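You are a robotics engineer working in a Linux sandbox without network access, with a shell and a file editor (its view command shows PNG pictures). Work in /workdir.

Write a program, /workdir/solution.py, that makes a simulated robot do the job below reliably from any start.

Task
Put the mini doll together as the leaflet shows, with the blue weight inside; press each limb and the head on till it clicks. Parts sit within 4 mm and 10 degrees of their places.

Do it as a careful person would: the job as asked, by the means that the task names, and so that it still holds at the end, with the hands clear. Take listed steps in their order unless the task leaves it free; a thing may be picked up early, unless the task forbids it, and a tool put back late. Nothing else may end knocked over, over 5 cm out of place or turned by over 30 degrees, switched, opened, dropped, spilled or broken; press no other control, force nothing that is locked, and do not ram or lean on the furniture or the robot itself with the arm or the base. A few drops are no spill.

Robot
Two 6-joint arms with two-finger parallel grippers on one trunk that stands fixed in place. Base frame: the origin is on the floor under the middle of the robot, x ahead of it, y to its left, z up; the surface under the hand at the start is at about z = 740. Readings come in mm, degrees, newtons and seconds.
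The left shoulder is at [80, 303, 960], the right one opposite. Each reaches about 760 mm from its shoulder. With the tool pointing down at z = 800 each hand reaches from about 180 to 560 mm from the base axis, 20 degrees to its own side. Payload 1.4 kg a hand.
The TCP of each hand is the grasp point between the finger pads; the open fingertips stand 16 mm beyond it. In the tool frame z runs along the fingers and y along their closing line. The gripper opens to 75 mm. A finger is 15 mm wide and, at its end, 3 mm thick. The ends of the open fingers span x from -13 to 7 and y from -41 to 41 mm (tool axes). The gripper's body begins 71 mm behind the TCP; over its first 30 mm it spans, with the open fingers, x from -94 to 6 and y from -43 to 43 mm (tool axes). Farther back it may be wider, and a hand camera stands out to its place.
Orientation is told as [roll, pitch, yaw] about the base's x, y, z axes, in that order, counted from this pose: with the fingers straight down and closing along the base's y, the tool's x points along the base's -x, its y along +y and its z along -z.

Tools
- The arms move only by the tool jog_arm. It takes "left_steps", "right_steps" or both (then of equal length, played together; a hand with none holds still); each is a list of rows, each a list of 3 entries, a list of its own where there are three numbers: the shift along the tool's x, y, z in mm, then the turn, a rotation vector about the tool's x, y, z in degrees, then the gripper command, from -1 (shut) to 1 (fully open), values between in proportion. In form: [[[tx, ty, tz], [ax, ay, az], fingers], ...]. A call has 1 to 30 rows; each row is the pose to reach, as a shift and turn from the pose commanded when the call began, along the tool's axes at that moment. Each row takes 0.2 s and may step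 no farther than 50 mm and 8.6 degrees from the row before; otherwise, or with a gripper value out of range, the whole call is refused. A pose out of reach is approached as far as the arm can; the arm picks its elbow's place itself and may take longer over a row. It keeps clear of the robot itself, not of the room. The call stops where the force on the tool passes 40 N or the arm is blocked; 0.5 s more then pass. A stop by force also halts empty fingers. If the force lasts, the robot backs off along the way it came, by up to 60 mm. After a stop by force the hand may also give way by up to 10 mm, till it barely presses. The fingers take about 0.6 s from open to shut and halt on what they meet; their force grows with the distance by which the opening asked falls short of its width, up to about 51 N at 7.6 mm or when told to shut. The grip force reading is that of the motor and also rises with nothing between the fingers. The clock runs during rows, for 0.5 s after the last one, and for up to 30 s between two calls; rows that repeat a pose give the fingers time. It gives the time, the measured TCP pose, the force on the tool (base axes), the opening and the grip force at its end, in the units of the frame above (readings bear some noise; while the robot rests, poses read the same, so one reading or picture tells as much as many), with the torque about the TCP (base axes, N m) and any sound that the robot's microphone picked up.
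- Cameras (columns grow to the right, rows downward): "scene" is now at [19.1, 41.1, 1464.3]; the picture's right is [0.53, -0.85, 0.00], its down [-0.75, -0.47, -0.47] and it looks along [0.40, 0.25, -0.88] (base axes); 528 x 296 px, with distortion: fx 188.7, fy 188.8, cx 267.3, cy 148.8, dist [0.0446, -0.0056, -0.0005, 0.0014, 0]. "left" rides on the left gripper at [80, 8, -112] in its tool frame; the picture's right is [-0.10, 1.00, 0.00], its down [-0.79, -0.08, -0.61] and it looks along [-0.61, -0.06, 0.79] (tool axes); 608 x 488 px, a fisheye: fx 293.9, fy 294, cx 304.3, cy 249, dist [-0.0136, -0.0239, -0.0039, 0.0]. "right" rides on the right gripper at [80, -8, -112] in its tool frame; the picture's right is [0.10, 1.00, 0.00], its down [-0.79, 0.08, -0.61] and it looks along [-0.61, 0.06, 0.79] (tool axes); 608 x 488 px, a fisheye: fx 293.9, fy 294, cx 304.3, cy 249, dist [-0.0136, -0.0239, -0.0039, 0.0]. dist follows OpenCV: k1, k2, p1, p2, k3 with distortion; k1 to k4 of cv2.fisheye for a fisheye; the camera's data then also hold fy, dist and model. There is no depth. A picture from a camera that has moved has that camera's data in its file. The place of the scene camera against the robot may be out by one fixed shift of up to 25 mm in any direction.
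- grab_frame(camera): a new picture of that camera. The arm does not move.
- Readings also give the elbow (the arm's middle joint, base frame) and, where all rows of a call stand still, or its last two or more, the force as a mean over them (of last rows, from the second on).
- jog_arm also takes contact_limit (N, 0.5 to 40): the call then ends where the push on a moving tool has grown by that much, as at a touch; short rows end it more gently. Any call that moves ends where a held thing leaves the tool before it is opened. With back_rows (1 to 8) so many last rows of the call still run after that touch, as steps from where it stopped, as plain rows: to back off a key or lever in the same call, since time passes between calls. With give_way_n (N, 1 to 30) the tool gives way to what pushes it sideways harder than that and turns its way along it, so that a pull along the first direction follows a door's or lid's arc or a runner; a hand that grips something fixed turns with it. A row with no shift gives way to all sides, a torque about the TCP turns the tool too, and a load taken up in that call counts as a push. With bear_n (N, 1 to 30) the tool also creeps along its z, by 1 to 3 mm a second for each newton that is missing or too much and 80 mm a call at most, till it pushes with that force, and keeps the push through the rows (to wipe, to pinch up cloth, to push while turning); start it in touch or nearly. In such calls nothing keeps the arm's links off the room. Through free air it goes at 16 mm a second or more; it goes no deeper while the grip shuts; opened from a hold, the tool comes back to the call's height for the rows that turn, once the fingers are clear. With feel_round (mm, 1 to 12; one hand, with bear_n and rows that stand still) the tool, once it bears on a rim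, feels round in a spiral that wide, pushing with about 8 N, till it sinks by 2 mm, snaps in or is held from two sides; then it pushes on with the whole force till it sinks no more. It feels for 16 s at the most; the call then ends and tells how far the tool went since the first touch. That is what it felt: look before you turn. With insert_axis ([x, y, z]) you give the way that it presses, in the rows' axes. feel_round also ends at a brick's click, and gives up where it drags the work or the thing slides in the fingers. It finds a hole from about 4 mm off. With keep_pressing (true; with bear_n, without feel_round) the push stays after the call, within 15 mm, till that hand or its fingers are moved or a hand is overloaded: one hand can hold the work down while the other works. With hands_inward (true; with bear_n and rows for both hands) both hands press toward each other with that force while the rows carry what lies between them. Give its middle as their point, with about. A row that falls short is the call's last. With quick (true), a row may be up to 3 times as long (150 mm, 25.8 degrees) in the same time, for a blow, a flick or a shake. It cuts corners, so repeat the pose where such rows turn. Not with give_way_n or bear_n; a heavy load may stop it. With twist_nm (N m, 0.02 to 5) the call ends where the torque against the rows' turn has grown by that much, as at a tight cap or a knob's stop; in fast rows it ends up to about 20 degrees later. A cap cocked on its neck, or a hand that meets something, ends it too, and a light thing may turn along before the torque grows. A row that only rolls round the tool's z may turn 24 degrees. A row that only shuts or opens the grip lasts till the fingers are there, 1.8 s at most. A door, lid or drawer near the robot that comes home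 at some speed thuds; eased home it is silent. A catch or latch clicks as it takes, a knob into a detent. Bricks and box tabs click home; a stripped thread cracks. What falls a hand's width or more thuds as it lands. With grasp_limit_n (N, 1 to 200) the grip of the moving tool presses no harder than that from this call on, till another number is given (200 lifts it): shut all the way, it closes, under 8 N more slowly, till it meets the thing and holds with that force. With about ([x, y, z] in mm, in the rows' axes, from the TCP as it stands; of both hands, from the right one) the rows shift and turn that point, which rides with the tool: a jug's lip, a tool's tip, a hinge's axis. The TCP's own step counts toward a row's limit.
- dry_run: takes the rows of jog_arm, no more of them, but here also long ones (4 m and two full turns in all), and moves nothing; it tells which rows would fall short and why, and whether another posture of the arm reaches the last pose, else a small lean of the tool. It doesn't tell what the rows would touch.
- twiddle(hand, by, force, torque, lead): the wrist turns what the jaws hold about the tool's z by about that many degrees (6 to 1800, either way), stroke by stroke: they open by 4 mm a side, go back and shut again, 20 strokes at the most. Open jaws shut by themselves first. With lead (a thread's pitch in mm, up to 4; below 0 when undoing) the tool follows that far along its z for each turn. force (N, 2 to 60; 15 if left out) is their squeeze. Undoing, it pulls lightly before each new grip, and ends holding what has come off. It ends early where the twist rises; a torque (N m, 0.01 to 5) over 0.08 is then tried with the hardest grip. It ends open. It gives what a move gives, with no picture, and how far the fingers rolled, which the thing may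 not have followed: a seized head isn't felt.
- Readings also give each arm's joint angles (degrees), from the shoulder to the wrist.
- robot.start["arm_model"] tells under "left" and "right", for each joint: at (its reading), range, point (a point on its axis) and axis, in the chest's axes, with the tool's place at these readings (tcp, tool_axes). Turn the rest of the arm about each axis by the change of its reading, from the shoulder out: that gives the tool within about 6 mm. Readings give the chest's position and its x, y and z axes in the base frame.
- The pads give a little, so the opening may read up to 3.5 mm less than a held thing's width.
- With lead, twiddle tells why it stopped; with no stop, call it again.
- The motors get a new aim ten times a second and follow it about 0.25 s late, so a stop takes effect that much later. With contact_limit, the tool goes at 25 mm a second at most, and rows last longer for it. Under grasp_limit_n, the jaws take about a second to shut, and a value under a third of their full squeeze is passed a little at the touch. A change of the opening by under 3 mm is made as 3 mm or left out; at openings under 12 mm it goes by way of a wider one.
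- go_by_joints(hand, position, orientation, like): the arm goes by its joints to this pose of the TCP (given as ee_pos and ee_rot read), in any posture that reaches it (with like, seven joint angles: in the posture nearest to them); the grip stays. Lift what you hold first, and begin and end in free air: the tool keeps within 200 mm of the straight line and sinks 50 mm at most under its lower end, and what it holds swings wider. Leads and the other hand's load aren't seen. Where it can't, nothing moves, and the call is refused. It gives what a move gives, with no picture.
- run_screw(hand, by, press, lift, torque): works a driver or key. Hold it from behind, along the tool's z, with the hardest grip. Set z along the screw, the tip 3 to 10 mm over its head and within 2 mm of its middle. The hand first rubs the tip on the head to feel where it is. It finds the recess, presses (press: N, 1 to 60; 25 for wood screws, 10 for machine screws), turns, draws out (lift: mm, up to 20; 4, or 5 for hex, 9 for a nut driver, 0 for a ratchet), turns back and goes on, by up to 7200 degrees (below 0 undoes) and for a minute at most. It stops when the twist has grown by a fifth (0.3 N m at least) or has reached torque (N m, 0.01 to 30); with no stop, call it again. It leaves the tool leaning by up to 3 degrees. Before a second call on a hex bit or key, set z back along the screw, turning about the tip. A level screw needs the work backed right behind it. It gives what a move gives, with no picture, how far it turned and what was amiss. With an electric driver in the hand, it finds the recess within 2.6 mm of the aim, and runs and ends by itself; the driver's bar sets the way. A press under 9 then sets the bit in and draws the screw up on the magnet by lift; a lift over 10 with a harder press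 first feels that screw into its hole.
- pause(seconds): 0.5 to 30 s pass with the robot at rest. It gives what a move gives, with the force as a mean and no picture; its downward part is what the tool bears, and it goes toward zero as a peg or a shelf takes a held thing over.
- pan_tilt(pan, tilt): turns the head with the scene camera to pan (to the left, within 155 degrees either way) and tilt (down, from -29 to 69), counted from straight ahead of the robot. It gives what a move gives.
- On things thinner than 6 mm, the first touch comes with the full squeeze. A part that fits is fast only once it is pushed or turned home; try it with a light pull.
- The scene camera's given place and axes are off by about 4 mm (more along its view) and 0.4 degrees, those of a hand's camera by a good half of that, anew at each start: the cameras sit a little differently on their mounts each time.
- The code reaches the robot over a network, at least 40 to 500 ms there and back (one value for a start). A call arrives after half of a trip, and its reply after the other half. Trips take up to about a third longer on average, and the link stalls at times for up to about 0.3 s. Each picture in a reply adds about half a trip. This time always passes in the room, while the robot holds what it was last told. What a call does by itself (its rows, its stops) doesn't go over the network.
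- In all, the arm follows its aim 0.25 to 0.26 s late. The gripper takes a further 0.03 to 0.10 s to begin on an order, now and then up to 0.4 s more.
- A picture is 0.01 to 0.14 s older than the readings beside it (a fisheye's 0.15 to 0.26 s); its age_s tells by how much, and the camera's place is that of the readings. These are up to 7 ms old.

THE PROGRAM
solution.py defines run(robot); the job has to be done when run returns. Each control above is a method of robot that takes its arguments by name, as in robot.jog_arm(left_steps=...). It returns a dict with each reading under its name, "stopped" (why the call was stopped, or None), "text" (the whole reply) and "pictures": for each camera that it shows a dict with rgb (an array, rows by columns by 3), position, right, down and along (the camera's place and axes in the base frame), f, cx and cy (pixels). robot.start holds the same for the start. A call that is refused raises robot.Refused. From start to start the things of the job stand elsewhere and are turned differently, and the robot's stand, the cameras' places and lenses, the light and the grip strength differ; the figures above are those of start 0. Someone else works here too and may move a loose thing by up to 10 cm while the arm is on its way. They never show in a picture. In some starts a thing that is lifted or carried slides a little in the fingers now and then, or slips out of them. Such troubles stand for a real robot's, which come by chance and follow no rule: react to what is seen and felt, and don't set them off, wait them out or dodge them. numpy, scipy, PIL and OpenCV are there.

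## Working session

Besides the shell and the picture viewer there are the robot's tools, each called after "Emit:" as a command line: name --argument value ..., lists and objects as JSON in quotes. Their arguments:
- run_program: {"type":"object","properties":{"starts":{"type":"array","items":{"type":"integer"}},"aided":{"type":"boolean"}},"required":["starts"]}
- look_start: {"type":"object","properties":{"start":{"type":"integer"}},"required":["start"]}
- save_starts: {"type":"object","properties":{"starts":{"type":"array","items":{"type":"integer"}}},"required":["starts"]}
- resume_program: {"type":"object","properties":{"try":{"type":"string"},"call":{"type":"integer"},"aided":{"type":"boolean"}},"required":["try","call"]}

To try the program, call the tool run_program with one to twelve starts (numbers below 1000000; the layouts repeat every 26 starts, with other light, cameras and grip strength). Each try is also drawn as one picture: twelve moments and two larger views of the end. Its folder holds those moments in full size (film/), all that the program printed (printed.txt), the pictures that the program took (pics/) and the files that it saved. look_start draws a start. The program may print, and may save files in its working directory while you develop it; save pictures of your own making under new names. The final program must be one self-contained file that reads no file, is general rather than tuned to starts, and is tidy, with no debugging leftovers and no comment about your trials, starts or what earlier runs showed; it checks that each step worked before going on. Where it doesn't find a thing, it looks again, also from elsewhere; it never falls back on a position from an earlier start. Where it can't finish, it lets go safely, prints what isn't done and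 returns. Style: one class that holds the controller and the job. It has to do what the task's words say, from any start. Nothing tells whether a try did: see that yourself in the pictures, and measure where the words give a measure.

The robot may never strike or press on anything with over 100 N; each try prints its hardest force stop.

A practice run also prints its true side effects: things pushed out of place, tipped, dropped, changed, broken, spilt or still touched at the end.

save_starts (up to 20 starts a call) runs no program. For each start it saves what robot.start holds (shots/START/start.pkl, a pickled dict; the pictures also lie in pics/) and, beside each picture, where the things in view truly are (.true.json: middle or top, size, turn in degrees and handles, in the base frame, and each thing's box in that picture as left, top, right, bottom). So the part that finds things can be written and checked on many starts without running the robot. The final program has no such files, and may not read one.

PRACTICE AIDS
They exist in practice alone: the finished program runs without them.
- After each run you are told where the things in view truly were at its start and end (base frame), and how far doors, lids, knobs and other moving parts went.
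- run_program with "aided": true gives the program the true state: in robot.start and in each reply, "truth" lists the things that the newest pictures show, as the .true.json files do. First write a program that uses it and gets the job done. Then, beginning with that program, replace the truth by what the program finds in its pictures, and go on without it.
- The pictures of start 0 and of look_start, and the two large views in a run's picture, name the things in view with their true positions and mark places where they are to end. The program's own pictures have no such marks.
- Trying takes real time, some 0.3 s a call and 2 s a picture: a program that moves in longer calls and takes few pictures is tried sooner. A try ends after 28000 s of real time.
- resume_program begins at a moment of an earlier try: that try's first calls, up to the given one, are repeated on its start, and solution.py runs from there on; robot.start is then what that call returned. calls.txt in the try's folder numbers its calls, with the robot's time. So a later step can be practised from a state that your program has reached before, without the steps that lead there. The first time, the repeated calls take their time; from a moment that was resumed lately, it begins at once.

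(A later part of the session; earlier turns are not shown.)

```bash
cd /workdir; cat src/l_room.py src/m_plan.py
```

```text
    # ------------------------------------------------------- keeping clear

    def refresh_map(self):
        """Draws the room anew from the survey's pictures, with what is known of the arms by now."""
        shots = [(forward(hand.name, q + hand.offsets) @ hand.mount, view) for hand, q, view, _ in self.shots]
        balls = [moved_balls(pose, part.model.balls) for part, pose in self.shots[-1][3]]
        self.room = map_room(shots, np.vstack(balls + [np.zeros((0, 4))]))

    def body(self, hand, tools, opening):
        """Balls of the hand and its arm at these tool poses."""
        q = self.joints_for(hand, tools) + hand.offsets
        return np.concatenate([moved_balls(tools, hand_balls(opening)), arm_balls(hand.name, q)], -2)

    def gaps(self, balls, absent=()):
        """For sets of balls, a hand's first: what is left beyond safe margins to the room, and the gap to each part."""
        centres, radii = balls[..., :3], balls[..., 3]
        index = np.arange(balls.shape[-2])
        table = centres[..., 2] - radii - TABLE - np.where(index < FINGERS, 1, 4)
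        tall = np.maximum(on_map(self.room.tall, centres), centres[..., 2] - TALL) - radii - 10
        mounts = np.hypot(centres[..., 0] - 60, np.abs(centres[..., 1]) - 300) - 70 - radii
        stand = np.minimum(box_gap(centres, STAND) - radii - 6, np.where(centres[..., 2] < 1000, mounts, np.inf))
        room = np.minimum(np.minimum(table, tall), np.where(radii < 40, stand, np.inf)).min(-1)
        parts = np.full(room.shape + (len(self.parts),), np.inf)
        for part in self.known():
            if part not in absent:
                parts[..., part.index] = ball_gaps(balls, moved_balls(self.where(part), part.model.balls), True).min(-1)
        return room, parts

    def assess(self, hand, tools, opening, close=(), absent=(), margin=3):
        """Cost of having the hand at these poses, infinite where it can't be there, and which parts are in its way.

        The hand is meant to come near the close parts; the absent ones will be gone by then.
        """
        shape, tools = tools.shape[:-2], tools.reshape(-1, 4, 4)
        cost, blocked = np.full(len(tools), np.inf), np.zeros((len(tools), len(self.parts)), bool)
        spare = joint_margin(self.joints_for(hand, tools))
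        usable = np.flatnonzero(spare > margin)
        usable = usable[joint_margin(self.joints_for(hand, raised(tools[usable], HOVER))) > 2]
        near = np.isin(np.arange(len(self.parts)), [part.index for part in close])
        for k in np.array_split(usable, len(usable) // 500 + 1):
            room, parts = self.gaps(self.body(hand, tools[k], opening), absent)
            blocked[k] = (parts < 7) & ~near
            tight = np.clip(1 - parts / np.where(near, 6, 22), 0, 1) * ~blocked[k]
            cost[k] = 0.5 * np.clip(1 - spare[k] / 22, 0, 1) ** 2 + 0.4 * (tight ** 2).sum(1)
            cost[k[(room < 0) | (parts[:, near] < 1).any(1)]] = np.inf
        return cost.reshape(shape), blocked.reshape(shape + (len(self.parts),))

    def clearance(self, hand, path):
        """Least gap at each step of a path of readings, for the arm and what it holds."""
        tools, load, other = forward(hand.name, path + hand.offsets) @ hand.slack, self.held(hand), self.other(hand)
        balls = self.body(hand, tools, hand.opening if load else hand.asked)
        if load:
            balls = np.concatenate([balls, moved_balls(tools @ load.pose, self.whole_model(load).balls)], 1)
        room, parts = self.gaps(balls, self.family(load) if load else ())
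        arms = ball_gaps(balls, self.body(other, self.where(other), other.opening)).min(1) - 10
        return np.minimum(np.minimum(room, arms), parts.min(1))

    def route(self, hand, goal):
        """A path of readings to the goal: up, across by joints, perhaps by way of the arm's own side, and down."""
        start, best = self.where(hand), (-np.inf, None)
        ends = self.clearance(hand, self.joints_for(hand, np.array([start, goal])))
        home = self.joints_for(hand, self.home(hand))
        for via in ([], [home]):
            for level in max(start[2, 3], goal[2, 3]) + np.array([-300, -60, 0, 30, 60, 100, 150, 210]):
                rises = []
                for pose in (start, goal):
                    rise = self.joints_for(hand, raised(pose, np.arange(0, max(level - pose[2, 3], 0) + 15, 15)))
                    rises.append(rise[:max(1, np.cumprod(joint_margin(rise) > 1).sum())])
                corners = [rises[0][-1], *via, rises[1][-1]]
                across = np.vstack([np.linspace(a, b, int(np.abs(b - a).max() / 2) + 2)
                                    for a, b in zip(corners, corners[1:])])
                path = np.vstack([rises[0], across, rises[1][::-1]])
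                gone, left = (norm(forward(hand.name, path + hand.offsets)[:, :3, 3] - pose[:3, 3])
                              for pose in (start, goal))
                needed = np.minimum(22, np.minimum(ends[0] - 4 + 0.2 * gone, ends[1] - 4 + 0.2 * left))
                spare = (self.clearance(hand, path) - needed).min()
                path = np.vstack([rises[0][2::2], across[::3], across[-1:], rises[1][::2][::-1]])
                if spare > 0:
                    return path
                best = max(best, (spare, path), key=lambda choice: choice[0])
        if best[0] < -10:
            raise Setback("no free way for the %s hand" % hand.name)
        return best[1]

    def travel(self, hand, goal):
        hand.parked = False
        self.check(hand, self.follow(hand, self.route(hand, goal)))

    def check(self, hand, done):
        """After a move: has the hand kept what it held, and did it get there?"""
        load = self.held(hand)
        if load and hand.opening < 3:
            self.forget(load)
            raise Setback("the %s slipped out" % load.kind)
        if not done:
            raise Setback("the %s hand was stopped" % hand.name)

    def home(self, hand):
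        side = SIDE[hand.name]
        return tool_pose((300, 390 * side, 1030), 8, 20 * side)

    def park(self, hand):
        if not hand.parked:
            self.travel(hand, self.home(hand))
            if hand.adrift:
                self.anchor(hand, hand.q)
            hand.parked = True

    def viewpoint(self, hand, point, distance, slope, avoid=None, opposite=None):
        """Cost and pose of the best free view of a point, from so far off and so many degrees from above.

        It keeps away from the balls to avoid, and looks across the line of sight that is given as opposite.
        """
        leans, headings = np.arange(-24, 65, 8), np.arange(0, 360, 10)
        offs = np.array([(80 - d * np.sin(a * RAD), y * d, d * np.cos(a * RAD) - 112)
                         for d in (distance, 1.3 * distance) for a in (0, 14) for y in (-0.4, 0, 0.4)])
        tools = (tool_pose(point, leans[:, None], headings).reshape(-1, 1, 4, 4) @ shift(-offs)).reshape(-1, 4, 4)
        spare = joint_margin(self.joints_for(hand, tools))
        tools = tools[spare > 5]
        sight = point - (tools @ hand.mount)[:, :3, 3]
        cost = ((np.arccos(-unit(sight)[:, 2]) / RAD - slope) / 30) ** 2 + 1.5 * (norm(sight) / distance - 1)
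        cost += 0.3 * np.abs(apply(inverse(tools), point)[:, 1]) / distance + np.clip(1 - spare[spare > 5] / 20, 0, 1)
        if opposite is not None:
            cost += 2 * (unit(sight[:, :2]) @ unit(opposite[:2])) ** 2
        for k in np.array_split(np.argsort(cost), len(cost) // 200 + 1):
            balls = self.body(hand, tools[k], OPEN)
            room, parts = self.gaps(balls)
            free = (room > 8) & (parts.min(1) > 22)
            if avoid is not None:
                rays = point - sight[k, None] * np.linspace(0.25, 0.9, 12)[:, None]
                free &= ball_gaps(balls, avoid).min(1) > 35
                free &= ball_gaps(np.dstack([rays, np.full(rays.shape[:2], 12)]), avoid).min(1) > 0
            if free.any():
                return cost[k][free][0], tools[k][free][0]
        return np.inf, None

    # ---------------------------------------------------------------- finding

    def missing(self):
        return [part for part in self.parts if part.parent is None and part.pose is None]

    def survey(self):
        """Looks over the table from high up with both hands, and maps it."""
        for hand in self.hands:
            self.anchor(hand, hand.q)
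            self.check(hand, self.slide(hand, raised(self.where(hand), max(1000 - self.where(hand)[2, 3], 1)), step=30))
        for hand in sorted(self.hands, key=lambda h: SIDE[h.name] * self.where(h)[1, 3]):
            self.park(hand)
        for hand in self.hands:
            side = SIDE[hand.name]
            for x, y, tilt, heading in SURVEY:
                self.travel(hand, tool_pose((x, y * side, 1030), tilt, heading * side))
                self.look(hand)
                self.shots.append((hand, hand.q, hand.view, []))
            self.park(hand)
        self.shots[-1][3].extend((part, self.where(part)) for part in self.known())
        self.refresh_map()

    def search(self, *wanted):
        """Looks down on one spot of the table after another till these parts are found."""
        spots = MAP[4::16, 4::16][self.room.flat[4::16, 4::16]]
        spots = spots[np.minimum(*(norm(spots[:, :2] - (60, y)) for y in (300, -300))) < 760]
        for slope, any_way in ((15, False), (35, True)):
            lost = [part for part in wanted if part.pose is None]
            hints = [part.last_seen * (1, 1, 0) + (0, 0, TABLE) for part in lost if part.last_seen is not None]
            centre = np.mean(hints or [self.where(p)[:3, 3] for p in self.known()] or [(450, 0, TABLE)], 0)
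            for spot in hints + sorted(spots, key=lambda s: norm(s - centre))[:6 if hints and not any_way else 16]:
                views = [self.viewpoint(hand, spot, 290, slope) + (hand,) for hand in self.hands]
                _, tool, hand = min(views, key=lambda view: view[0] + 0.3 * view[2].parked)
                if tool is not None:
                    self.park(self.other(hand))
                    hand.asked = OPEN
                    self.travel(hand, tool)
                    self.look(hand, any_way=any_way or bool(hints))
                if all(part.pose is not None for part in wanted):
                    return True
        return False

    # --------------------------------------------------------------- planning

    def loose(self):
        return [part for part in self.known() if part.parent is None and part is not self.torso]

    def bother(self, blocked):
        """What it costs to clear these parts away."""
        return blocked @ [MOVE_COST.get(part.kind, 1.0) if part.parent is None else 20.0 for part in self.parts]

    def gone_by(self, job):
        """The parts that no longer lie about when the job is done."""
        earlier = {other.kind for other in self.jobs if other.rank < job.rank}
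        return [part for part in self.loose() if part.kind in earlier or part.kind == job.kind != "leg"]

    def rate_sites(self, sites):
        """For poses of the doll: what the remaining jobs cost there, and the tool poses that they need."""
        doll = self.family(self.torso)
        total, in_way = np.zeros(len(sites)), np.zeros((len(sites), len(self.parts)), bool)
        legs, lanes, rows = [], [], np.arange(len(sites))
        for job in self.jobs:
            absent, ways = doll + self.gone_by(job), []
            for hand in self.hands:
                roles = [(hand, job.samples, HOLDS[job.kind][0])]
                if job.holds is not None:
                    roles.append((self.other(hand), job.holds[[17, 18, 22]], OPEN))
                way = Record(cost=0, blocked=False, tools=[])
                for worker, tools, opening in roles:
                    tools = sites[:, None] @ tools
                    cost, blocked = self.assess(worker, tools, opening, absent=absent, margin=8)
                    k = (cost + self.bother(blocked)).argmin(1)
                    way.cost, way.blocked = way.cost + cost[rows, k], way.blocked | blocked[rows, k]
                    way.tools.append(tools[rows, k])
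                ways.append(way)
            first = np.less(*(way.cost + self.bother(way.blocked) for way in ways))[:, None]
            cost = np.where(first[:, 0], ways[0].cost, ways[1].cost)
            blocked = np.where(first, ways[0].blocked, ways[1].blocked)
            lanes += [np.where(first[..., None], *tools) for tools in zip(*(way.tools for way in ways))]
            total += np.minimum(cost, 6 if job.rank <= max(1, self.jobs[0].rank) else 2.5)
            if job.kind == "leg":
                legs.append(blocked[:, 3:5].sum(1))
                blocked[:, 3:5] = False
            in_way |= blocked
        if len(legs) == 2:
            total += MOVE_COST["leg"] * (np.minimum(*legs) > 1)
        return total + self.bother(in_way), np.stack(lanes, 1)

    def stations(self, part, poses, keep_free=None):
        """Cost of having the part lie at these poses; infinite off the bare table, or too near other things."""
        balls = moved_balls(poses, self.whole_model(part).balls)
        others = [moved_balls(self.where(p), p.model.balls) for p in self.known() if p not in self.family(part)]
        gap = ball_gaps(balls * (1, 1, 0, 1), np.vstack(others + [(0, 0, 0, 0)]) * (1, 1, 0, 1)).min(1)
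        edge = (on_map(self.room.edge, balls) - balls[..., 3]).min(1)
        cost = 0.4 * np.clip(1 - gap / 50, 0, 1) + 0.4 * np.clip(1 - edge / 60, 0, 1)
        cost[(gap < 18) | (edge < 22)] = np.inf
        if keep_free is not None:
            k = np.flatnonzero(cost < np.inf)
            cost[k[ball_gaps(balls[k] * (1, 1, -1, 1), keep_free * (1, 1, -1, 1), True).min(1) < 16]] += 3
        return cost

    def picks(self, part):
        """The ways to take the part where it lies: for each hand and grasp the cost and what is in the way."""
        pose = self.where(part)
        grasps = grasps_of(part.kind, pose)
        rated = [self.assess(hand, pose @ grasps.tools, HOLDS[part.kind][0], self.family(part)) for hand in self.hands]
        grasps.cost, grasps.blocked = (np.array(x) for x in zip(*rated))
        grasps.cost += 0.3 * ((grasps.tilts - 24) / 40) ** 2 + 0.1 * ~grasps.firm
        return grasps

    def uses(self, job, part, grasps):
        """The ways to bring the part to its seat by these grasps: for each hand and grasp, cost, seat and hindrances."""
        doll, site = self.family(self.torso), self.where(self.torso)
        tools = site @ shift(job.out * (RELEASE if part is self.weight else 0)) @ job.seats @ grasps.tools[:, None]
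        liking = 0.5 * ((tilt_of(tools) - job.tilts[1]) / 24) ** 2 + 0.5 * tools[..., 2, 1] ** 2
        fit = grasps.firm[:, None] & (tilt_of(tools) > job.tilts[0])
        absent = [part] + self.gone_by(job)
        result = Record(cost=[], blocked=[], seat=[])
        for hand in self.hands:
            cost, blocked = np.full(fit.shape, np.inf), np.zeros(fit.shape + (len(self.parts),), bool)
            both = np.array([tools[fit], shift(site[:3, :3] @ job.out * 20) @ tools[fit]])
            rated = self.assess(hand, both, HOLDS[job.kind][0], doll, absent, 6)
            cost[fit], blocked[fit] = rated[0].max(0) + liking[fit], rated[1].any(0)
            if job.holds is not None:
                holding, in_way = self.assess(self.other(hand), site @ job.holds, OPEN, doll, absent, 6)
                k = (holding + self.bother(in_way)).argmin()
                cost, blocked = cost + holding[k], blocked | in_way[k]
            rows, seat = np.arange(len(cost)), (cost + self.bother(blocked)).argmin(1)
            for column, values in zip(vars(result).values(), (cost[rows, seat], blocked[rows, seat], seat)):
                column.append(values)
        return Record(**{name: np.array(column) for name, column in vars(result).items()})

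    def best_grasps(self, cost, count):
        """Hands and indices of the cheapest grasps, shuffled a little for variety."""
        order = np.argsort(cost + 0.5 * self.random.random(cost.shape), None)[:count]
        return [(self.hands[h], k) for h, k in zip(*np.unravel_index(order, cost.shape)) if cost[h, k] < np.inf]

    def reachable(self, part, poses, grasps, cost, count):
        """For poses of the part: the least cost of one of these grasps there, and its number among those given back."""
        choices = self.best_grasps(cost, count)
        table = np.full((len(poses), max(len(choices), 1)), np.inf)
        for column, (hand, k) in enumerate(choices):
            there, blocked = self.assess(hand, poses @ grasps.tools[k], HOLDS[part.kind][0], absent=self.family(part))
            table[:, column] = cost[hand.index, k] + there + 2 * self.bother(blocked)
        return table.min(1), table.argmin(1), choices

    def move(self, part, poses, cost, worth=np.inf):
        """Moves the part to the best of these poses that one grasp allows, or first clears the way for that.

        Does nothing, and tells so, where that would cost more than it is worth.
        """
        grasps = self.picks(part)
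        order = np.argsort(cost)[:900]
        poses, cost = poses[order][cost[order] < np.inf], cost[order][cost[order] < np.inf]
        carry, column, choices = self.reachable(part, poses, grasps, grasps.cost + 2 * self.bother(grasps.blocked), 70)
        total = cost + carry + norm(poses[:, :3, 3] - self.where(part)[:3, 3]) / 1500
        if not (total < worth).any():
            return False
        station, (hand, k) = poses[total.argmin()], choices[column[total.argmin()]]
        lanes = np.array([self.where(part), station]) @ grasps.tools[k]
        in_way = self.assess(hand, lanes, HOLDS[part.kind][0], absent=self.family(part))[1].any(0)
        if in_way.any():
            balls = moved_balls(lanes, hand_balls(OPEN)).reshape(-1, 4)
            self.clear_away(self.parts[in_way.argmax()], np.vstack([balls, moved_balls(station, part.model.balls)]))
        else:
            self.pick(hand, part, grasps.tools[k])
            self.put_down(hand, part, station)
        return True

    def places(self, part, count):
        """Poses at which the part could lie in its usual way within reach, drawn by chance."""
        cells = MAP[(self.room.edge > 30) & (MAP[..., 0] < 680) & (np.abs(MAP[..., 1]) < 480)]
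        cells = cells[self.random.integers(len(cells), size=count)] + self.random.uniform(-5, 5, (count, 3)) * (1, 1, 0)
        return shift(cells) @ turn(2, self.random.uniform(0, 360, count)) @ REST[part.kind]

    def restage(self, part, keep_free=None, weight=1.0):
        """Lays the part where it can be taken as its job needs, or at least nearer to that."""
        poses = self.places(part, 2500)
        cost = self.stations(part, poses, keep_free)
        poses, cost = poses[cost < np.inf], cost[cost < np.inf]
        grasps = grasps_of(part.kind, raised(REST[part.kind], TABLE))
        uses = np.min([self.uses(job, part, grasps).cost for job in self.jobs if job.kind == part.kind], 0)
        later = self.reachable(part, poses, grasps, uses - min(uses.min(), 9), 8)[0]
        middling = norm(poses[:, :2, 3] - (420, 0)) / 200
        if not self.move(part, poses, cost + np.minimum(weight * later, weight * 2 + middling)):
            raise Setback("no way to move the %s" % part.kind)

    def clear_away(self, part, keep_free):
        """Moves a part out of these balls, and out of the way of the jobs to come."""
        self.depth += 1
        if self.depth > 4 or part.parent is not None:
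            raise Setback("the %s is in the way" % part.kind)
        if part is self.torso:
            return self.place_doll(keep_free)
        site = self.where(self.torso) if self.site is None else self.site
        lanes = moved_balls(self.rate_sites(site[None])[1][0], hand_balls(OPEN)[::2]).reshape(-1, 4)
        self.restage(part, np.vstack([keep_free, lanes, moved_balls(site, self.footprint())]), 0.5)

    def footprint(self):
        """Balls of the whole doll in the torso's frame."""
        return np.vstack([self.whole_model(self.torso).balls]
                         + [moved_balls(job.seats[0], self.models[job.kind].balls) for job in self.jobs])

    def place_doll(self, keep_free=None):
        """Moves the doll if the remaining jobs are much easier elsewhere; tells whether it did anything."""
        def cost_of(sites):
            feet = moved_balls(sites, self.footprint())
            edge = (on_map(self.room.edge, feet) - feet[..., 3]).min(1)
            crowd = self.gaps(feet, self.family(self.torso) + [self.weight])[1] < 6
            return self.rate_sites(sites)[0] + np.clip((15 - edge) / 10, 0, 5) + 0.5 * crowd.sum(1)

        here = self.where(self.torso)
        staying = cost_of(here[None])[0] if keep_free is None and here[2, 2] > 0.95 else np.inf
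        if staying < MOVE_COST["torso"] + 1:
            return False
        sites = self.places(self.torso, 7000)
        sites = sites[joint_margin(backward("left", tool_pose(sites[:, :3, 3] + 100 * UP, 50, -20))) > 0]
        sites = sites[joint_margin(backward("right", tool_pose(sites[:, :3, 3] + 100 * UP, 50, 20))) > 0]
        cost = self.stations(self.torso, sites, keep_free)
        sites, cost = sites[cost < np.inf][:1500], cost[cost < np.inf][:1500]
        cost += cost_of(sites)
        self.site = sites[cost.argmin()]
        moved = self.move(self.torso, sites, np.minimum(cost, cost.min() + MOVE_COST["torso"] + 0.1 * cost),
                          staying - MOVE_COST["torso"])
        self.site = None
        return moved

    def prepare(self):
        """The next job with its part, hand, grasp and seat; or None after a move that makes one easier."""
        self.depth = 0
        self.refresh_map()
        if self.place_doll():
            return None
        best = Record(cost=np.inf)
        for job in self.jobs:
            for part in self.loose():
                if job.rank > self.jobs[0].rank or part.kind != job.kind:
                    continue
                picks = self.picks(part)
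                usual = grasps_of(part.kind, raised(REST[part.kind], TABLE))
                for direct, grasps in ((True, picks), (False, usual)):
                    uses = self.uses(job, part, grasps)
                    blocked = uses.blocked | (picks.blocked if direct else False)
                    cost = uses.cost + self.bother(blocked) + (
                        picks.cost if direct else MOVE_COST.get(part.kind, 1.0) + 0.7)
                    h, k = np.unravel_index(cost.argmin(), cost.shape)
                    if cost[h, k] < best.cost:
                        best = Record(cost=cost[h, k], job=job, part=part, hand=self.hands[h], direct=direct,
                                      grasp=grasps.tools[k], seat=job.seats[uses.seat[h, k]], blocked=blocked[h, k])
        if best.cost == np.inf:
            if not self.place_doll(moved_balls(self.where(self.torso), self.torso.model.balls)):
                raise Setback("no way to fit the %s" % self.jobs[0].kind)
        elif best.blocked.any():
            lanes = np.array([self.where(self.torso) @ best.seat] + [self.where(best.part)] * best.direct) @ best.grasp
            self.clear_away(self.parts[best.blocked.argmax()], moved_balls(lanes, hand_balls(OPEN)).reshape(-1, 4))
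        elif not best.direct:
            self.restage(best.part)
        else:
            return best
        return None
```

```bash
cd /workdir; cat src/x_dev.py src/e9.py src/e12.py dev/off.py dev/t10.py dev/sv.py dev/show.py
```

```text
import pickle, time, os
np.set_printoptions(precision=2, suppress=True, linewidth=190)


def true_pose(t):
    c = np.array(t['centre'], float); n = t['name'].split()[-1]
    if n in ('torso', 'head'):
        return n, shift(c[0], c[1], TABLE) @ turn(2, t['yaw'] - 90) @ shift(-2.2 * (n == 'head'), 0, 0)
    if n == 'leg':
        return n, shift(c[0], c[1], TABLE) @ turn(2, t['yaw'] + 173.3) @ shift(-40, 0, 0) @ REST[n]
    if n == 'arm':
        n, s = ('left arm', 1) if t['tilt'] == 94 else ('right arm', -1)
        return n, shift(c[0], c[1], TABLE) @ turn(2, t['yaw'] + 90 * s) @ shift(-22.5, 20 * s, 0) @ REST[n]
    return n, shift(c[0], c[1], TABLE)


class Counting:
    def __init__(s, robot):
        s.r = robot; s.start = robot.start; s.Refused = robot.Refused; s.n = 0; s.last = robot.start; s.truth = robot.start.get('truth')
    def __getattr__(s, k):
        def f(**kw):
            s.n += 1; s.last = getattr(s.r, k)(**kw)
            if s.last.get('truth'): s.truth = s.last['truth']
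            if s.last.get('stopped'): print('#%d STOPPED' % s.n, s.last['stopped'])
            extra = [l for l in s.last['text'].split('\n') if not l.startswith(('left', 'right', 'clock', 'chest', 'head pan', 'stops so far', 'stopped in'))]
            if extra and k != 'grab_frame': print('#%d' % s.n, k, extra)
            return s.last
        return f


class Trial(DollMaker):
    quiet = False
    def __init__(s, robot):
        os.makedirs('dbg', exist_ok=True)
        if 'BLOB' in globals():
            s.robot = Counting(robot); s.models = build_models(); s.load(BLOB)
        else: super().__init__(Counting(robot))
    def say(s, *a): print('#%d' % s.robot.n, *a)
    def state(s):
        return pickle.dumps({k: v for k, v in s.__dict__.items() if k not in ('robot', 'models', 'view')}, 4)
    def dump(s, name):
        for p in s.parts: p.model = None
        views = [h.__dict__.pop('view', None) for h in s.hands]
        open('dbg/%s.pkl' % name, 'wb').write(pickle.dumps((s.robot.n, s.state())))
        for p in s.parts: p.model = s.models[p.kind]
        for h, v in zip(s.hands, views): h.view = v
    def load(s, blob):
        s.robot.n, st = pickle.loads(blob); s.__dict__.update(pickle.loads(st))
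        for p in s.parts: p.model = s.models[p.kind]
    def snapshot(s, hand):
        v = super().snapshot(hand); s.dump('%04d' % s.robot.n)
        pickle.dump(dict(s.robot.last['pictures'][hand.name], rgb=cv2.imencode('.png', v.rgb)[1], hand=hand.name), open('dbg/%04d.pic' % s.robot.n, 'wb'))
        return v
    def draw(s, view):
        k = 2; im = cv2.resize((255 * (view.rgb / 255.) ** .7).astype(np.uint8), None, fx=k, fy=k, interpolation=cv2.INTER_CUBIC)
        for p in s.known():
            l = outline(view, p.model, s.expectation(view, p).pose, s.surroundings(view, p))
            if len(l.point) < 3: continue
            find_edges(view, l, 3)
            for uv, q, o in zip(project(view, l.point), l.sure, l.offset):
                cv2.circle(im, tuple(np.round(uv * k + .5).astype(int).tolist()), 1, (80, 80, 255) if q < .3 else (0, 255, 0) if abs(o) < 1 else (255, 0, 0), -1)
        cv2.imwrite('dbg/%04d_%s.jpg' % (s.robot.n, view.hand.name), im[..., ::-1])
    def look(s, hand, *wanted, **kw):
        r = super().look(hand, *wanted, **kw); s.draw(hand.view)
        s.say('look', hand.name, r, ' '.join('%s%s:%.2f/%d/%d' % ('' if p.fit.good else '!', p.kind.replace(' ', '')[:5], p.fit.match, p.fit.shown, p.fit.oddness) for p in s.known() if p.fit and p.fit.shown > 15))
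        return r
    def settle(s, hand, goal, within=0.6, point=(0, 0, 0), *a, **kw):
        n = s.robot.n; r = super().settle(hand, goal, within, point, *a, **kw)
        if not s.quiet or not r: s.say('settle', hand.name, r, s.robot.n - n, twist_about(apply(s.where(hand), point), goal @ inverse(s.where(hand))), 'bias', hand.bias, 'band', hand.band)
        return r
    def follow(s, hand, path, learn=True, extra=0.):
        q0, c0 = hand.q.copy(), backward(hand.name, hand.command); r = super().follow(hand, path, learn, extra)
        with open('dbg/follow.txt', 'a') as f: print(s.robot.n, hand.index, int(learn), len(path), *np.r_[q0, c0, path[-1], backward(hand.name, hand.command), hand.q].round(3), file=f)
        return r
    def from_truth(s, things):
        for t in things:
            k, P = true_pose(t)
            for p in s.parts:
                if p.kind == k and (p.pose is None or norm(p.pose[:3, 3] - P[:3, 3]) < 20):
                    if p.pose is None: s.assume(p, None, P, 2, 3); s.put_on_table(p)
                    break


def run(robot):
    s = Trial(robot); L, R = s.hands
    s.from_truth(robot.start['truth'])
    home = {h.name: backward(h.name, tool_pose((330, 300 * SIDE[h.name], 980), 15, -25 * SIDE[h.name])) for h in s.hands}
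    def jm(h, q):
        n = int(np.abs(q - h.q).max() / 6) + 1; s.follow(h, np.linspace(h.q, q, n + 1)[1:])
    for h in s.hands: s.anchor(h, home[h.name])
    for h in s.hands:
        g = SIDE[h.name]
        for p, t, a in (((400, 180 * g, 930), 10, -25 * g), ((440, 60 * g, 900), 20, -35 * g)):
            jm(h, s.joints_for(h, tool_pose(p, t, a))); s.snapshot(h); s.from_truth(s.robot.truth); s.look(h)
        jm(h, home[h.name])
    def up(M, d): return shift(0, 0, d) @ M
    def see(h, part):
        if s.look(h, part): return True
        c = [(norm(P[:3, 3] - s.where(part)[:3, 3]), P) for k, P in map(true_pose, s.robot.truth) if k == part.kind and all(norm(P[:3, 3] - s.where(o)[:3, 3]) > 15 for o in s.known() if o is not part)]
        if not c: raise RuntimeError('lost')
        d, P = min(c, key=lambda x: x[0]); print('moved', d); s.assume(part, None, P, 2, 3); s.put_on_table(part); return False
    def pick(h, part, G, opening=OPEN):
        h.asked = opening
        for _ in range(3):
            jm(h, s.joints_for(h, up(s.where(part) @ G, 100)))
            if not see(h, part): continue
            s.slide(h, up(s.where(part) @ G, 30))
            if see(h, part): break
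            s.slide(h, up(s.where(h), 70))
        s.slide(h, s.where(part) @ G, step=6); s.look(h, part); s.settle(h, s.where(part) @ G, 1)
        s.set_grip(h, 0); s.hand_over(part, h); s.loosen(part, 1.5, 4); s.look(h, part)
        s.say('gripped', part.kind, h.opening, twist_of(G @ part.pose))
    torso = s.torso
    G = tool_pose((0, 0, 48), 30, -22.25 + 90)
    print(s.joints_for(L, s.where(torso) @ G))
    pick(L, torso, G); s.slide(L, up(s.where(L), 50))
    site = shift(490, -30, TABLE) @ turn(2, 215 + 22.25)
    M = site @ inverse(torso.pose); print(s.joints_for(L, M))
    jm(L, s.joints_for(L, up(M, 50))); s.slide(L, up(M, 6)); s.look(L, torso); M = site @ inverse(torso.pose); s.settle(L, up(M, 4), 1); s.slide(L, up(M, -2), learn=False)
    qL = L.q.copy(); base = s.where(torso)[:3, 3]
    s.play([(L, np.array([s.loaded(L, qL, -UP * x, base) for x in (1, 2, 3, 4, 5, 6, 6)]))]); s.loosen(torso, .5, 1); s.put_on_table(torso); s.look(L, torso)
    s.say('torso at', twist_of(s.where(torso)), L.force, L.q - qL); qL = L.q.copy()
    leg = min(s.parts[3:5], key=lambda p: p.pose[1, 3])
    pick(R, leg, tool_pose((53, 0, 5.5), 48, 180), 50); s.slide(R, up(s.where(R), 60)); s.look(R, leg); s.say('in hand', twist_of(leg.pose))
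    def limb_goal(d, z=0): return s.where(torso) @ HIP[-1] @ shift(d, 0, z) @ inverse(leg.pose)
    def rel(): return twist_of(inverse(s.where(torso) @ HIP[-1]) @ s.where(leg))
    def both(): s.look(R, torso, leg); s.look(L, torso, leg); s.say('seen', rel())
    jm(R, s.joints_for(R, limb_goal(60, 50))); both()
    s.slide(R, limb_goal(22, 25)); both()
    s.slide(R, limb_goal(14, 2), step=5); both()
    tip = leg.pose[:3, 3]; seat = s.where(torso) @ HIP[-1]; ax = -seat[:3, 0]; pt = seat[:3, 3]
    s.settle(R, limb_goal(9.5, .3), .7, tip, ax); both()
    s.dump('ready')
    for d in (7, 5):
        s.slide(R, limb_goal(d), step=1, learn=False); s.say('d', d, rel(), R.force)
    both(); qR = s.joints_for(R, limb_goal(3)); f0 = 0
    def push(fs): return s.play([(R, np.array([s.loaded(R, qR, ax * x, pt) for x in fs])), (L, np.array([s.loaded(L, qL, -ax * x, pt) + s.loaded(L, qL, -UP * (6 + .2 * x), base) - qL - L.bias for x in fs]))])
    click = False
    for f in (1, 2, 3, 5, 7, 9, 11):
        ok = push(np.r_[np.linspace(f0, f, 5)[1:], f]); f0 = f; click = 'click' in s.sounds
        s.say('f', f, rel(), R.force, L.force, 'dqL', L.q - qL, 'dqR', R.q - qR)
        if f in (3, 7, 11) or click: s.loosen(leg, .5, 1); s.loosen(torso, .5, 1); both()
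        if not ok or click: break
    for f in (14, 17, 20, 24):
        if not ok or click or rel()[0] > 6: break
        ok = push(np.r_[np.linspace(f0, f, 5)[1:], f, f, np.linspace(f, f0, 5)[1:], f0]); click = 'click' in s.sounds
        s.say('f', f, rel(), R.force, L.force, 'dqL', L.q - qL, 'dqR', R.q - qR); s.loosen(leg, .5, 1); s.loosen(torso, .5, 1); both()
    if ok: push(np.linspace(f0, 0, 10))
    both()
    s.set_grip(R, 45); s.hand_over(leg, torso); s.loosen(leg, 1, 3); both()
    s.slide(R, up(s.where(R), 80)); both()
    s.play([(L, np.linspace(backward('left', L.command), qL, 6))])
    s.slide(L, up(s.where(L), 20)); s.loosen(leg, 1, 3); both(); s.slide(L, up(s.where(L), -20))
    s.set_grip(L, OPEN); s.hand_over(torso, None); s.slide(L, up(s.where(L), 80)); s.loosen(torso, 1, 2); both()
    print([t for t in s.robot.truth if t['name'][-3:] in ('leg', 'rso')]); s.dump('end')


def run(robot):
    s = Trial(robot); L, R = s.hands; torso = s.torso
    leg = [p for p in s.parts if p.parent is torso][0]
    def up(M, d): return shift(0, 0, d) @ M
    def jm(h, q):
        n = int(np.abs(q - h.q).max() / 6) + 1; s.follow(h, np.linspace(h.q, q, n + 1)[1:])
    def rel(): return twist_of(inverse(s.where(torso) @ HIP[-1]) @ s.where(leg))
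    def slacken(k):
        for h in s.hands:
            i = np.arange(6, 12) + h.slot.start; s.covariance[i, i] += (k * SLACK) ** 2
    def see(k=.7): slacken(k); a = rel(); s.look(L, torso, leg); s.look(R, torso, leg); s.say('read', a, 'seen', rel())
    s.slide(L, up(s.where(L), -6), learn=False); s.set_grip(L, OPEN); s.hand_over(torso, None); s.loosen(torso, 1, 2); s.put_on_table(torso); s.look(L, torso)
    s.slide(L, up(s.where(L) @ shift(0, 0, -70), 30)); s.look(L, torso)
    H = tool_pose((0, 0, 42), 55, -22.25 + 45); print(s.joints_for(L, s.where(torso) @ H))
    jm(L, s.joints_for(L, up(s.where(torso) @ H @ shift(0, 0, -80), 40))); s.slide(L, s.where(torso) @ H @ shift(0, 0, -55)); s.look(L, torso)
    s.slide(L, s.where(torso) @ H, step=8); s.look(L, torso); s.settle(L, s.where(torso) @ H, 1)
    s.set_grip(L, 0); s.loosen(torso, 1, 2); s.hand_over(torso, L); s.look(L, torso); s.say('holder', L.opening, twist_of(s.where(torso)))
    G = tool_pose((56, 0, 5.5), 50, 180); s.look(R, leg)
    s.slide(R, up(s.where(leg) @ G, 30)); s.look(R, leg); s.slide(R, s.where(leg) @ G, step=6); s.look(R, leg); s.settle(R, s.where(leg) @ G, 1)
    s.set_grip(R, 0); s.hand_over(leg, R); s.loosen(leg, 1, 2); see(); s.dump('in')
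    seat = s.where(torso) @ HIP[-1]; ax = -seat[:3, 0]; pt = seat[:3, 3]; base = s.where(torso)[:3, 3]
    qL = L.q.copy(); cL = backward('left', L.command); cR = backward('right', R.command); qR = R.q.copy(); f0 = 0
    def push(fs): return s.play([(R, np.array([cR + s.loaded(R, qR, ax * x, pt) - qR - R.bias for x in fs])), (L, np.array([cL + s.loaded(L, qL, -ax * x * .7, pt) + s.loaded(L, qL, -UP * .7 * x, base) - 2 * (qL + L.bias) for x in fs]))])
    def pulse(f): return push(np.r_[np.linspace(f0, f, 7)[1:], f, f, np.linspace(f, f0, 7)[1:], f0])
    for f in (4, 7, 9, 11, 13, 15, 17, 19, 21, 24, 27):
        if f < 10: ok = push(np.r_[np.linspace(f0, f, 5)[1:], f]); f0 = f
        else: ok = pulse(f)
        click = 'click' in s.sounds
        s.say('f', f, R.force, L.force, 'dqL', L.q - qL, 'dqR', R.q - qR); s.loosen(leg, .3, .5); s.loosen(torso, .3, .5); see()
        if not ok or click: break
    if ok: push(np.linspace(f0, 0, 10))
    see(2)
    s.set_grip(R, 45); s.hand_over(leg, torso); s.loosen(leg, 1, 3); see()
    s.slide(R, shift(0, 0, 80) @ s.where(R)); see()
    s.slide(L, shift(0, 0, 30) @ s.where(L)); s.loosen(leg, 1, 3); see(); s.dump('end')
"""offline access to logged states and pictures"""
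import sys,glob,pickle,cv2,numpy as np,os
src=''.join(open(f).read() for f in sorted(glob.glob('/workdir/src/[a-w]_*.py')))+open('/workdir/src/x_dev.py').read()
exec(compile(src,'all','exec'),globals())
_M=None
def blank():
    global _M
    s=Trial.__new__(Trial); s.robot=Record(n=0)
    if _M is None: _M=build_models()
    s.models=_M; return s
def rundir(run): return glob.glob('/workdir/runs/%s*'%run)[0]
def state(run,name):
    s=blank(); f=glob.glob(rundir(run)+'/**/%s.pkl'%(name if isinstance(name,str) else '%04d'%name),recursive=True)[0]
    s.load(open(f,'rb').read()); return s
def pic(run,n):
    p=pickle.load(open(glob.glob(rundir(run)+'/**/%04d.pic'%n,recursive=True)[0],'rb')); p['rgb']=cv2.imdecode(p['rgb'],1); return p
def both(run,n):
    s=state(run,n); p=pic(run,n); h=s.hands[p['hand']=='right']; v=make_view(p,h.table); v.hand=h; return s,v
def overlay(s,v,fits,k=3,reach=3):
    im=cv2.resize((255*(v.rgb/255.)**.7).astype(np.uint8),None,fx=k,fy=k,interpolation=cv2.INTER_CUBIC); pts=[]
    for p,pose in fits:
        l=outline(v,p.model,pose,s.surroundings(v,p))
        if len(l.point)<3: continue
        find_edges(v,l,reach); uvs=project(v,l.point); pts.append(uvs)
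        for uv,q,o in zip(uvs,l.sure,l.offset):
            cv2.circle(im,tuple(np.round(uv*k+(k-1)/2).astype(int).tolist()),1,(80,80,255) if q<.3 else (0,255,0) if abs(o)<1 else (255,0,0),-1)
    if not pts: return cv2.resize(im,(600,600))[...,::-1].copy()
    pts=np.vstack(pts); c=(pts.min(0)+pts.max(0))/2; r=max((pts.max(0)-pts.min(0)).max()/2+12,30)
    return cv2.resize(cv2.getRectSubPix(im,(int(2*r*k),)*2,tuple((c*k).tolist())),(600,600),interpolation=cv2.INTER_AREA)[...,::-1].copy()
def sheet(ims,names=None,n=3,f='/workdir/tmp/a.png'):
    for im,t in zip(ims,names or []): cv2.putText(im,t,(5,20),0,.6,(0,255,255),2)
    while len(ims)%n: ims.append(ims[0]*0)
    cv2.imwrite(f,np.vstack([np.hstack(ims[i:i+n]) for i in range(0,len(ims),n)]))
LAY=pickle.load(open('/workdir/tmp/layouts.pkl','rb'))
def truth(n): return [true_pose(t) for t in LAY[n%26] if 'shirt' not in t['name'] and 'leaf' not in t['name']]
def reading(name,q,opening=75.):
    tool=forward(name,q); r=tool@DOWN
    return {name+'_ee_pos':tool[:3,3],name+'_ee_rot':np.array([np.arctan2(r[2,1],r[2,2]),-np.arcsin(r[2,0]),np.arctan2(r[1,0],r[0,0])])/RAD,name+'_grip_width':opening,name+'_contact_force':[0,0,0]}
def survey_replies(n):
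    d='/workdir/runs/%s_start%d'%('025' if n<12 else '026' if n<24 else '027',n); out=[]
    for f in sorted(glob.glob(d+'/dbg/*.pic')):
        st=pickle.loads(pickle.loads(open(f[:-4]+'.pkl','rb').read())[1]); p=pickle.load(open(f,'rb')); p['rgb']=cv2.imdecode(p['rgb'],1)
        r={'pictures':{p['hand']:p},'hand':p['hand'],'name':f[-8:-4],'mounts':[h.mount for h in st['hands']]}
        for h in st['hands']: r.update(reading(h.name,h.q,h.opening))
        out.append(r)
    return out
def maker(first,cls=None):
    """a DollMaker that starts at these readings"""
    blank(); globals()['build_models']=lambda:_M
    start=dict(first,pictures={})
    for name,m in zip(SIDE,first['mounts']):
        c=shift(first[name+'_ee_pos'])@turn(2,first[name+'_ee_rot'][2])@turn(1,first[name+'_ee_rot'][1])@turn(0,first[name+'_ee_rot'][0])@DOWN@m
        start['pictures'][name]=dict(position=c[:3,3],along=c[:3,2],down=c[:3,1])
    return (cls or DollMaker)(Record(start=start))
from off import *
import time
def one(n,verbose=False):
    R=survey_replies(n); s=maker(R[0]); T=truth(n); t0=time.time(); keep=[]
    for r in R:
        s.robot.grab_frame=lambda camera:r
        h=s.hands[r['hand']=='right']; s.look(h); keep.append((h.index,h.q.copy(),h.view))
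        if verbose: print(r['name'],' '.join('%s%s:%.2f'%('' if p.fit.good else '!',p.kind,p.fit.match) for p in s.parts if p.fit))
    out='%2d %4.1fs'%(n,time.time()-t0)
    for p in s.parts:
        if p.pose is None: out+=' | %s MISSING'%p.kind; continue
        c=[P for k,P in T if k==p.kind]
        if not c: out+=' | %s at %s'%(p.kind,p.pose[:2,3]); continue
        P=min(c,key=lambda P:norm(P[:3,3]-p.pose[:3,3]))
        out+=' | %s %.0f,%.0f'%(p.kind[:5],norm(P[:3,3]-p.pose[:3,3]),wrap(azimuth(P[:3,0])-azimuth(p.pose[:3,0]))*(p.kind not in ROUND))
    print(out,flush=True); return s,keep
def job(n): one(n)
if __name__=='__main__':
    if len(sys.argv)>1: one(int(sys.argv[1]),True)
    else:
        from multiprocessing import Pool
        Pool(2).map(job,range(26),1)
from off import *
run=sys.argv[1]; ims=[]
for f in sorted(glob.glob(rundir(run)+'/**/*.pic',recursive=True)):
    p=pic(run,int(f[-8:-4])); im=p['rgb'][...,::-1].copy(); cv2.putText(im,f[-8:-4]+p['hand'],(5,20),0,.7,(0,255,255),2); ims.append(cv2.resize(im,None,fx=.66,fy=.66,interpolation=cv2.INTER_AREA))
sheet(ims,n=5)
import sys,glob,cv2,numpy as np
run=sorted(glob.glob('/workdir/runs/%s*'%sys.argv[1]))[0];ims=[];z=None
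for a in sys.argv[2:]:
    if a.startswith('z'): z=[int(x) for x in a[1:].split(',')];continue
    f=sorted(glob.glob(run+'/**/%04d_*.jpg'%int(a),recursive=True))
    if not f: print('no',a);continue
    im=cv2.imread(f[0])
    im=im[z[1]*2-z[2]*2:z[1]*2+z[2]*2,z[0]*2-z[2]*2:z[0]*2+z[2]*2] if z else im[:,120:1096]
    im=cv2.resize(im,(600,600),interpolation=cv2.INTER_AREA);cv2.putText(im,f[0].split('/')[-1][:-4],(5,20),0,.7,(0,255,255),2);ims.append(im)
n=2 if len(ims) in(2,4) else min(3,len(ims))
while len(ims)%n: ims.append(ims[0]*0)
cv2.imwrite('/workdir/tmp/a.png',np.vstack([np.hstack(ims[i:i+n]) for i in range(0,len(ims),n)]))
```

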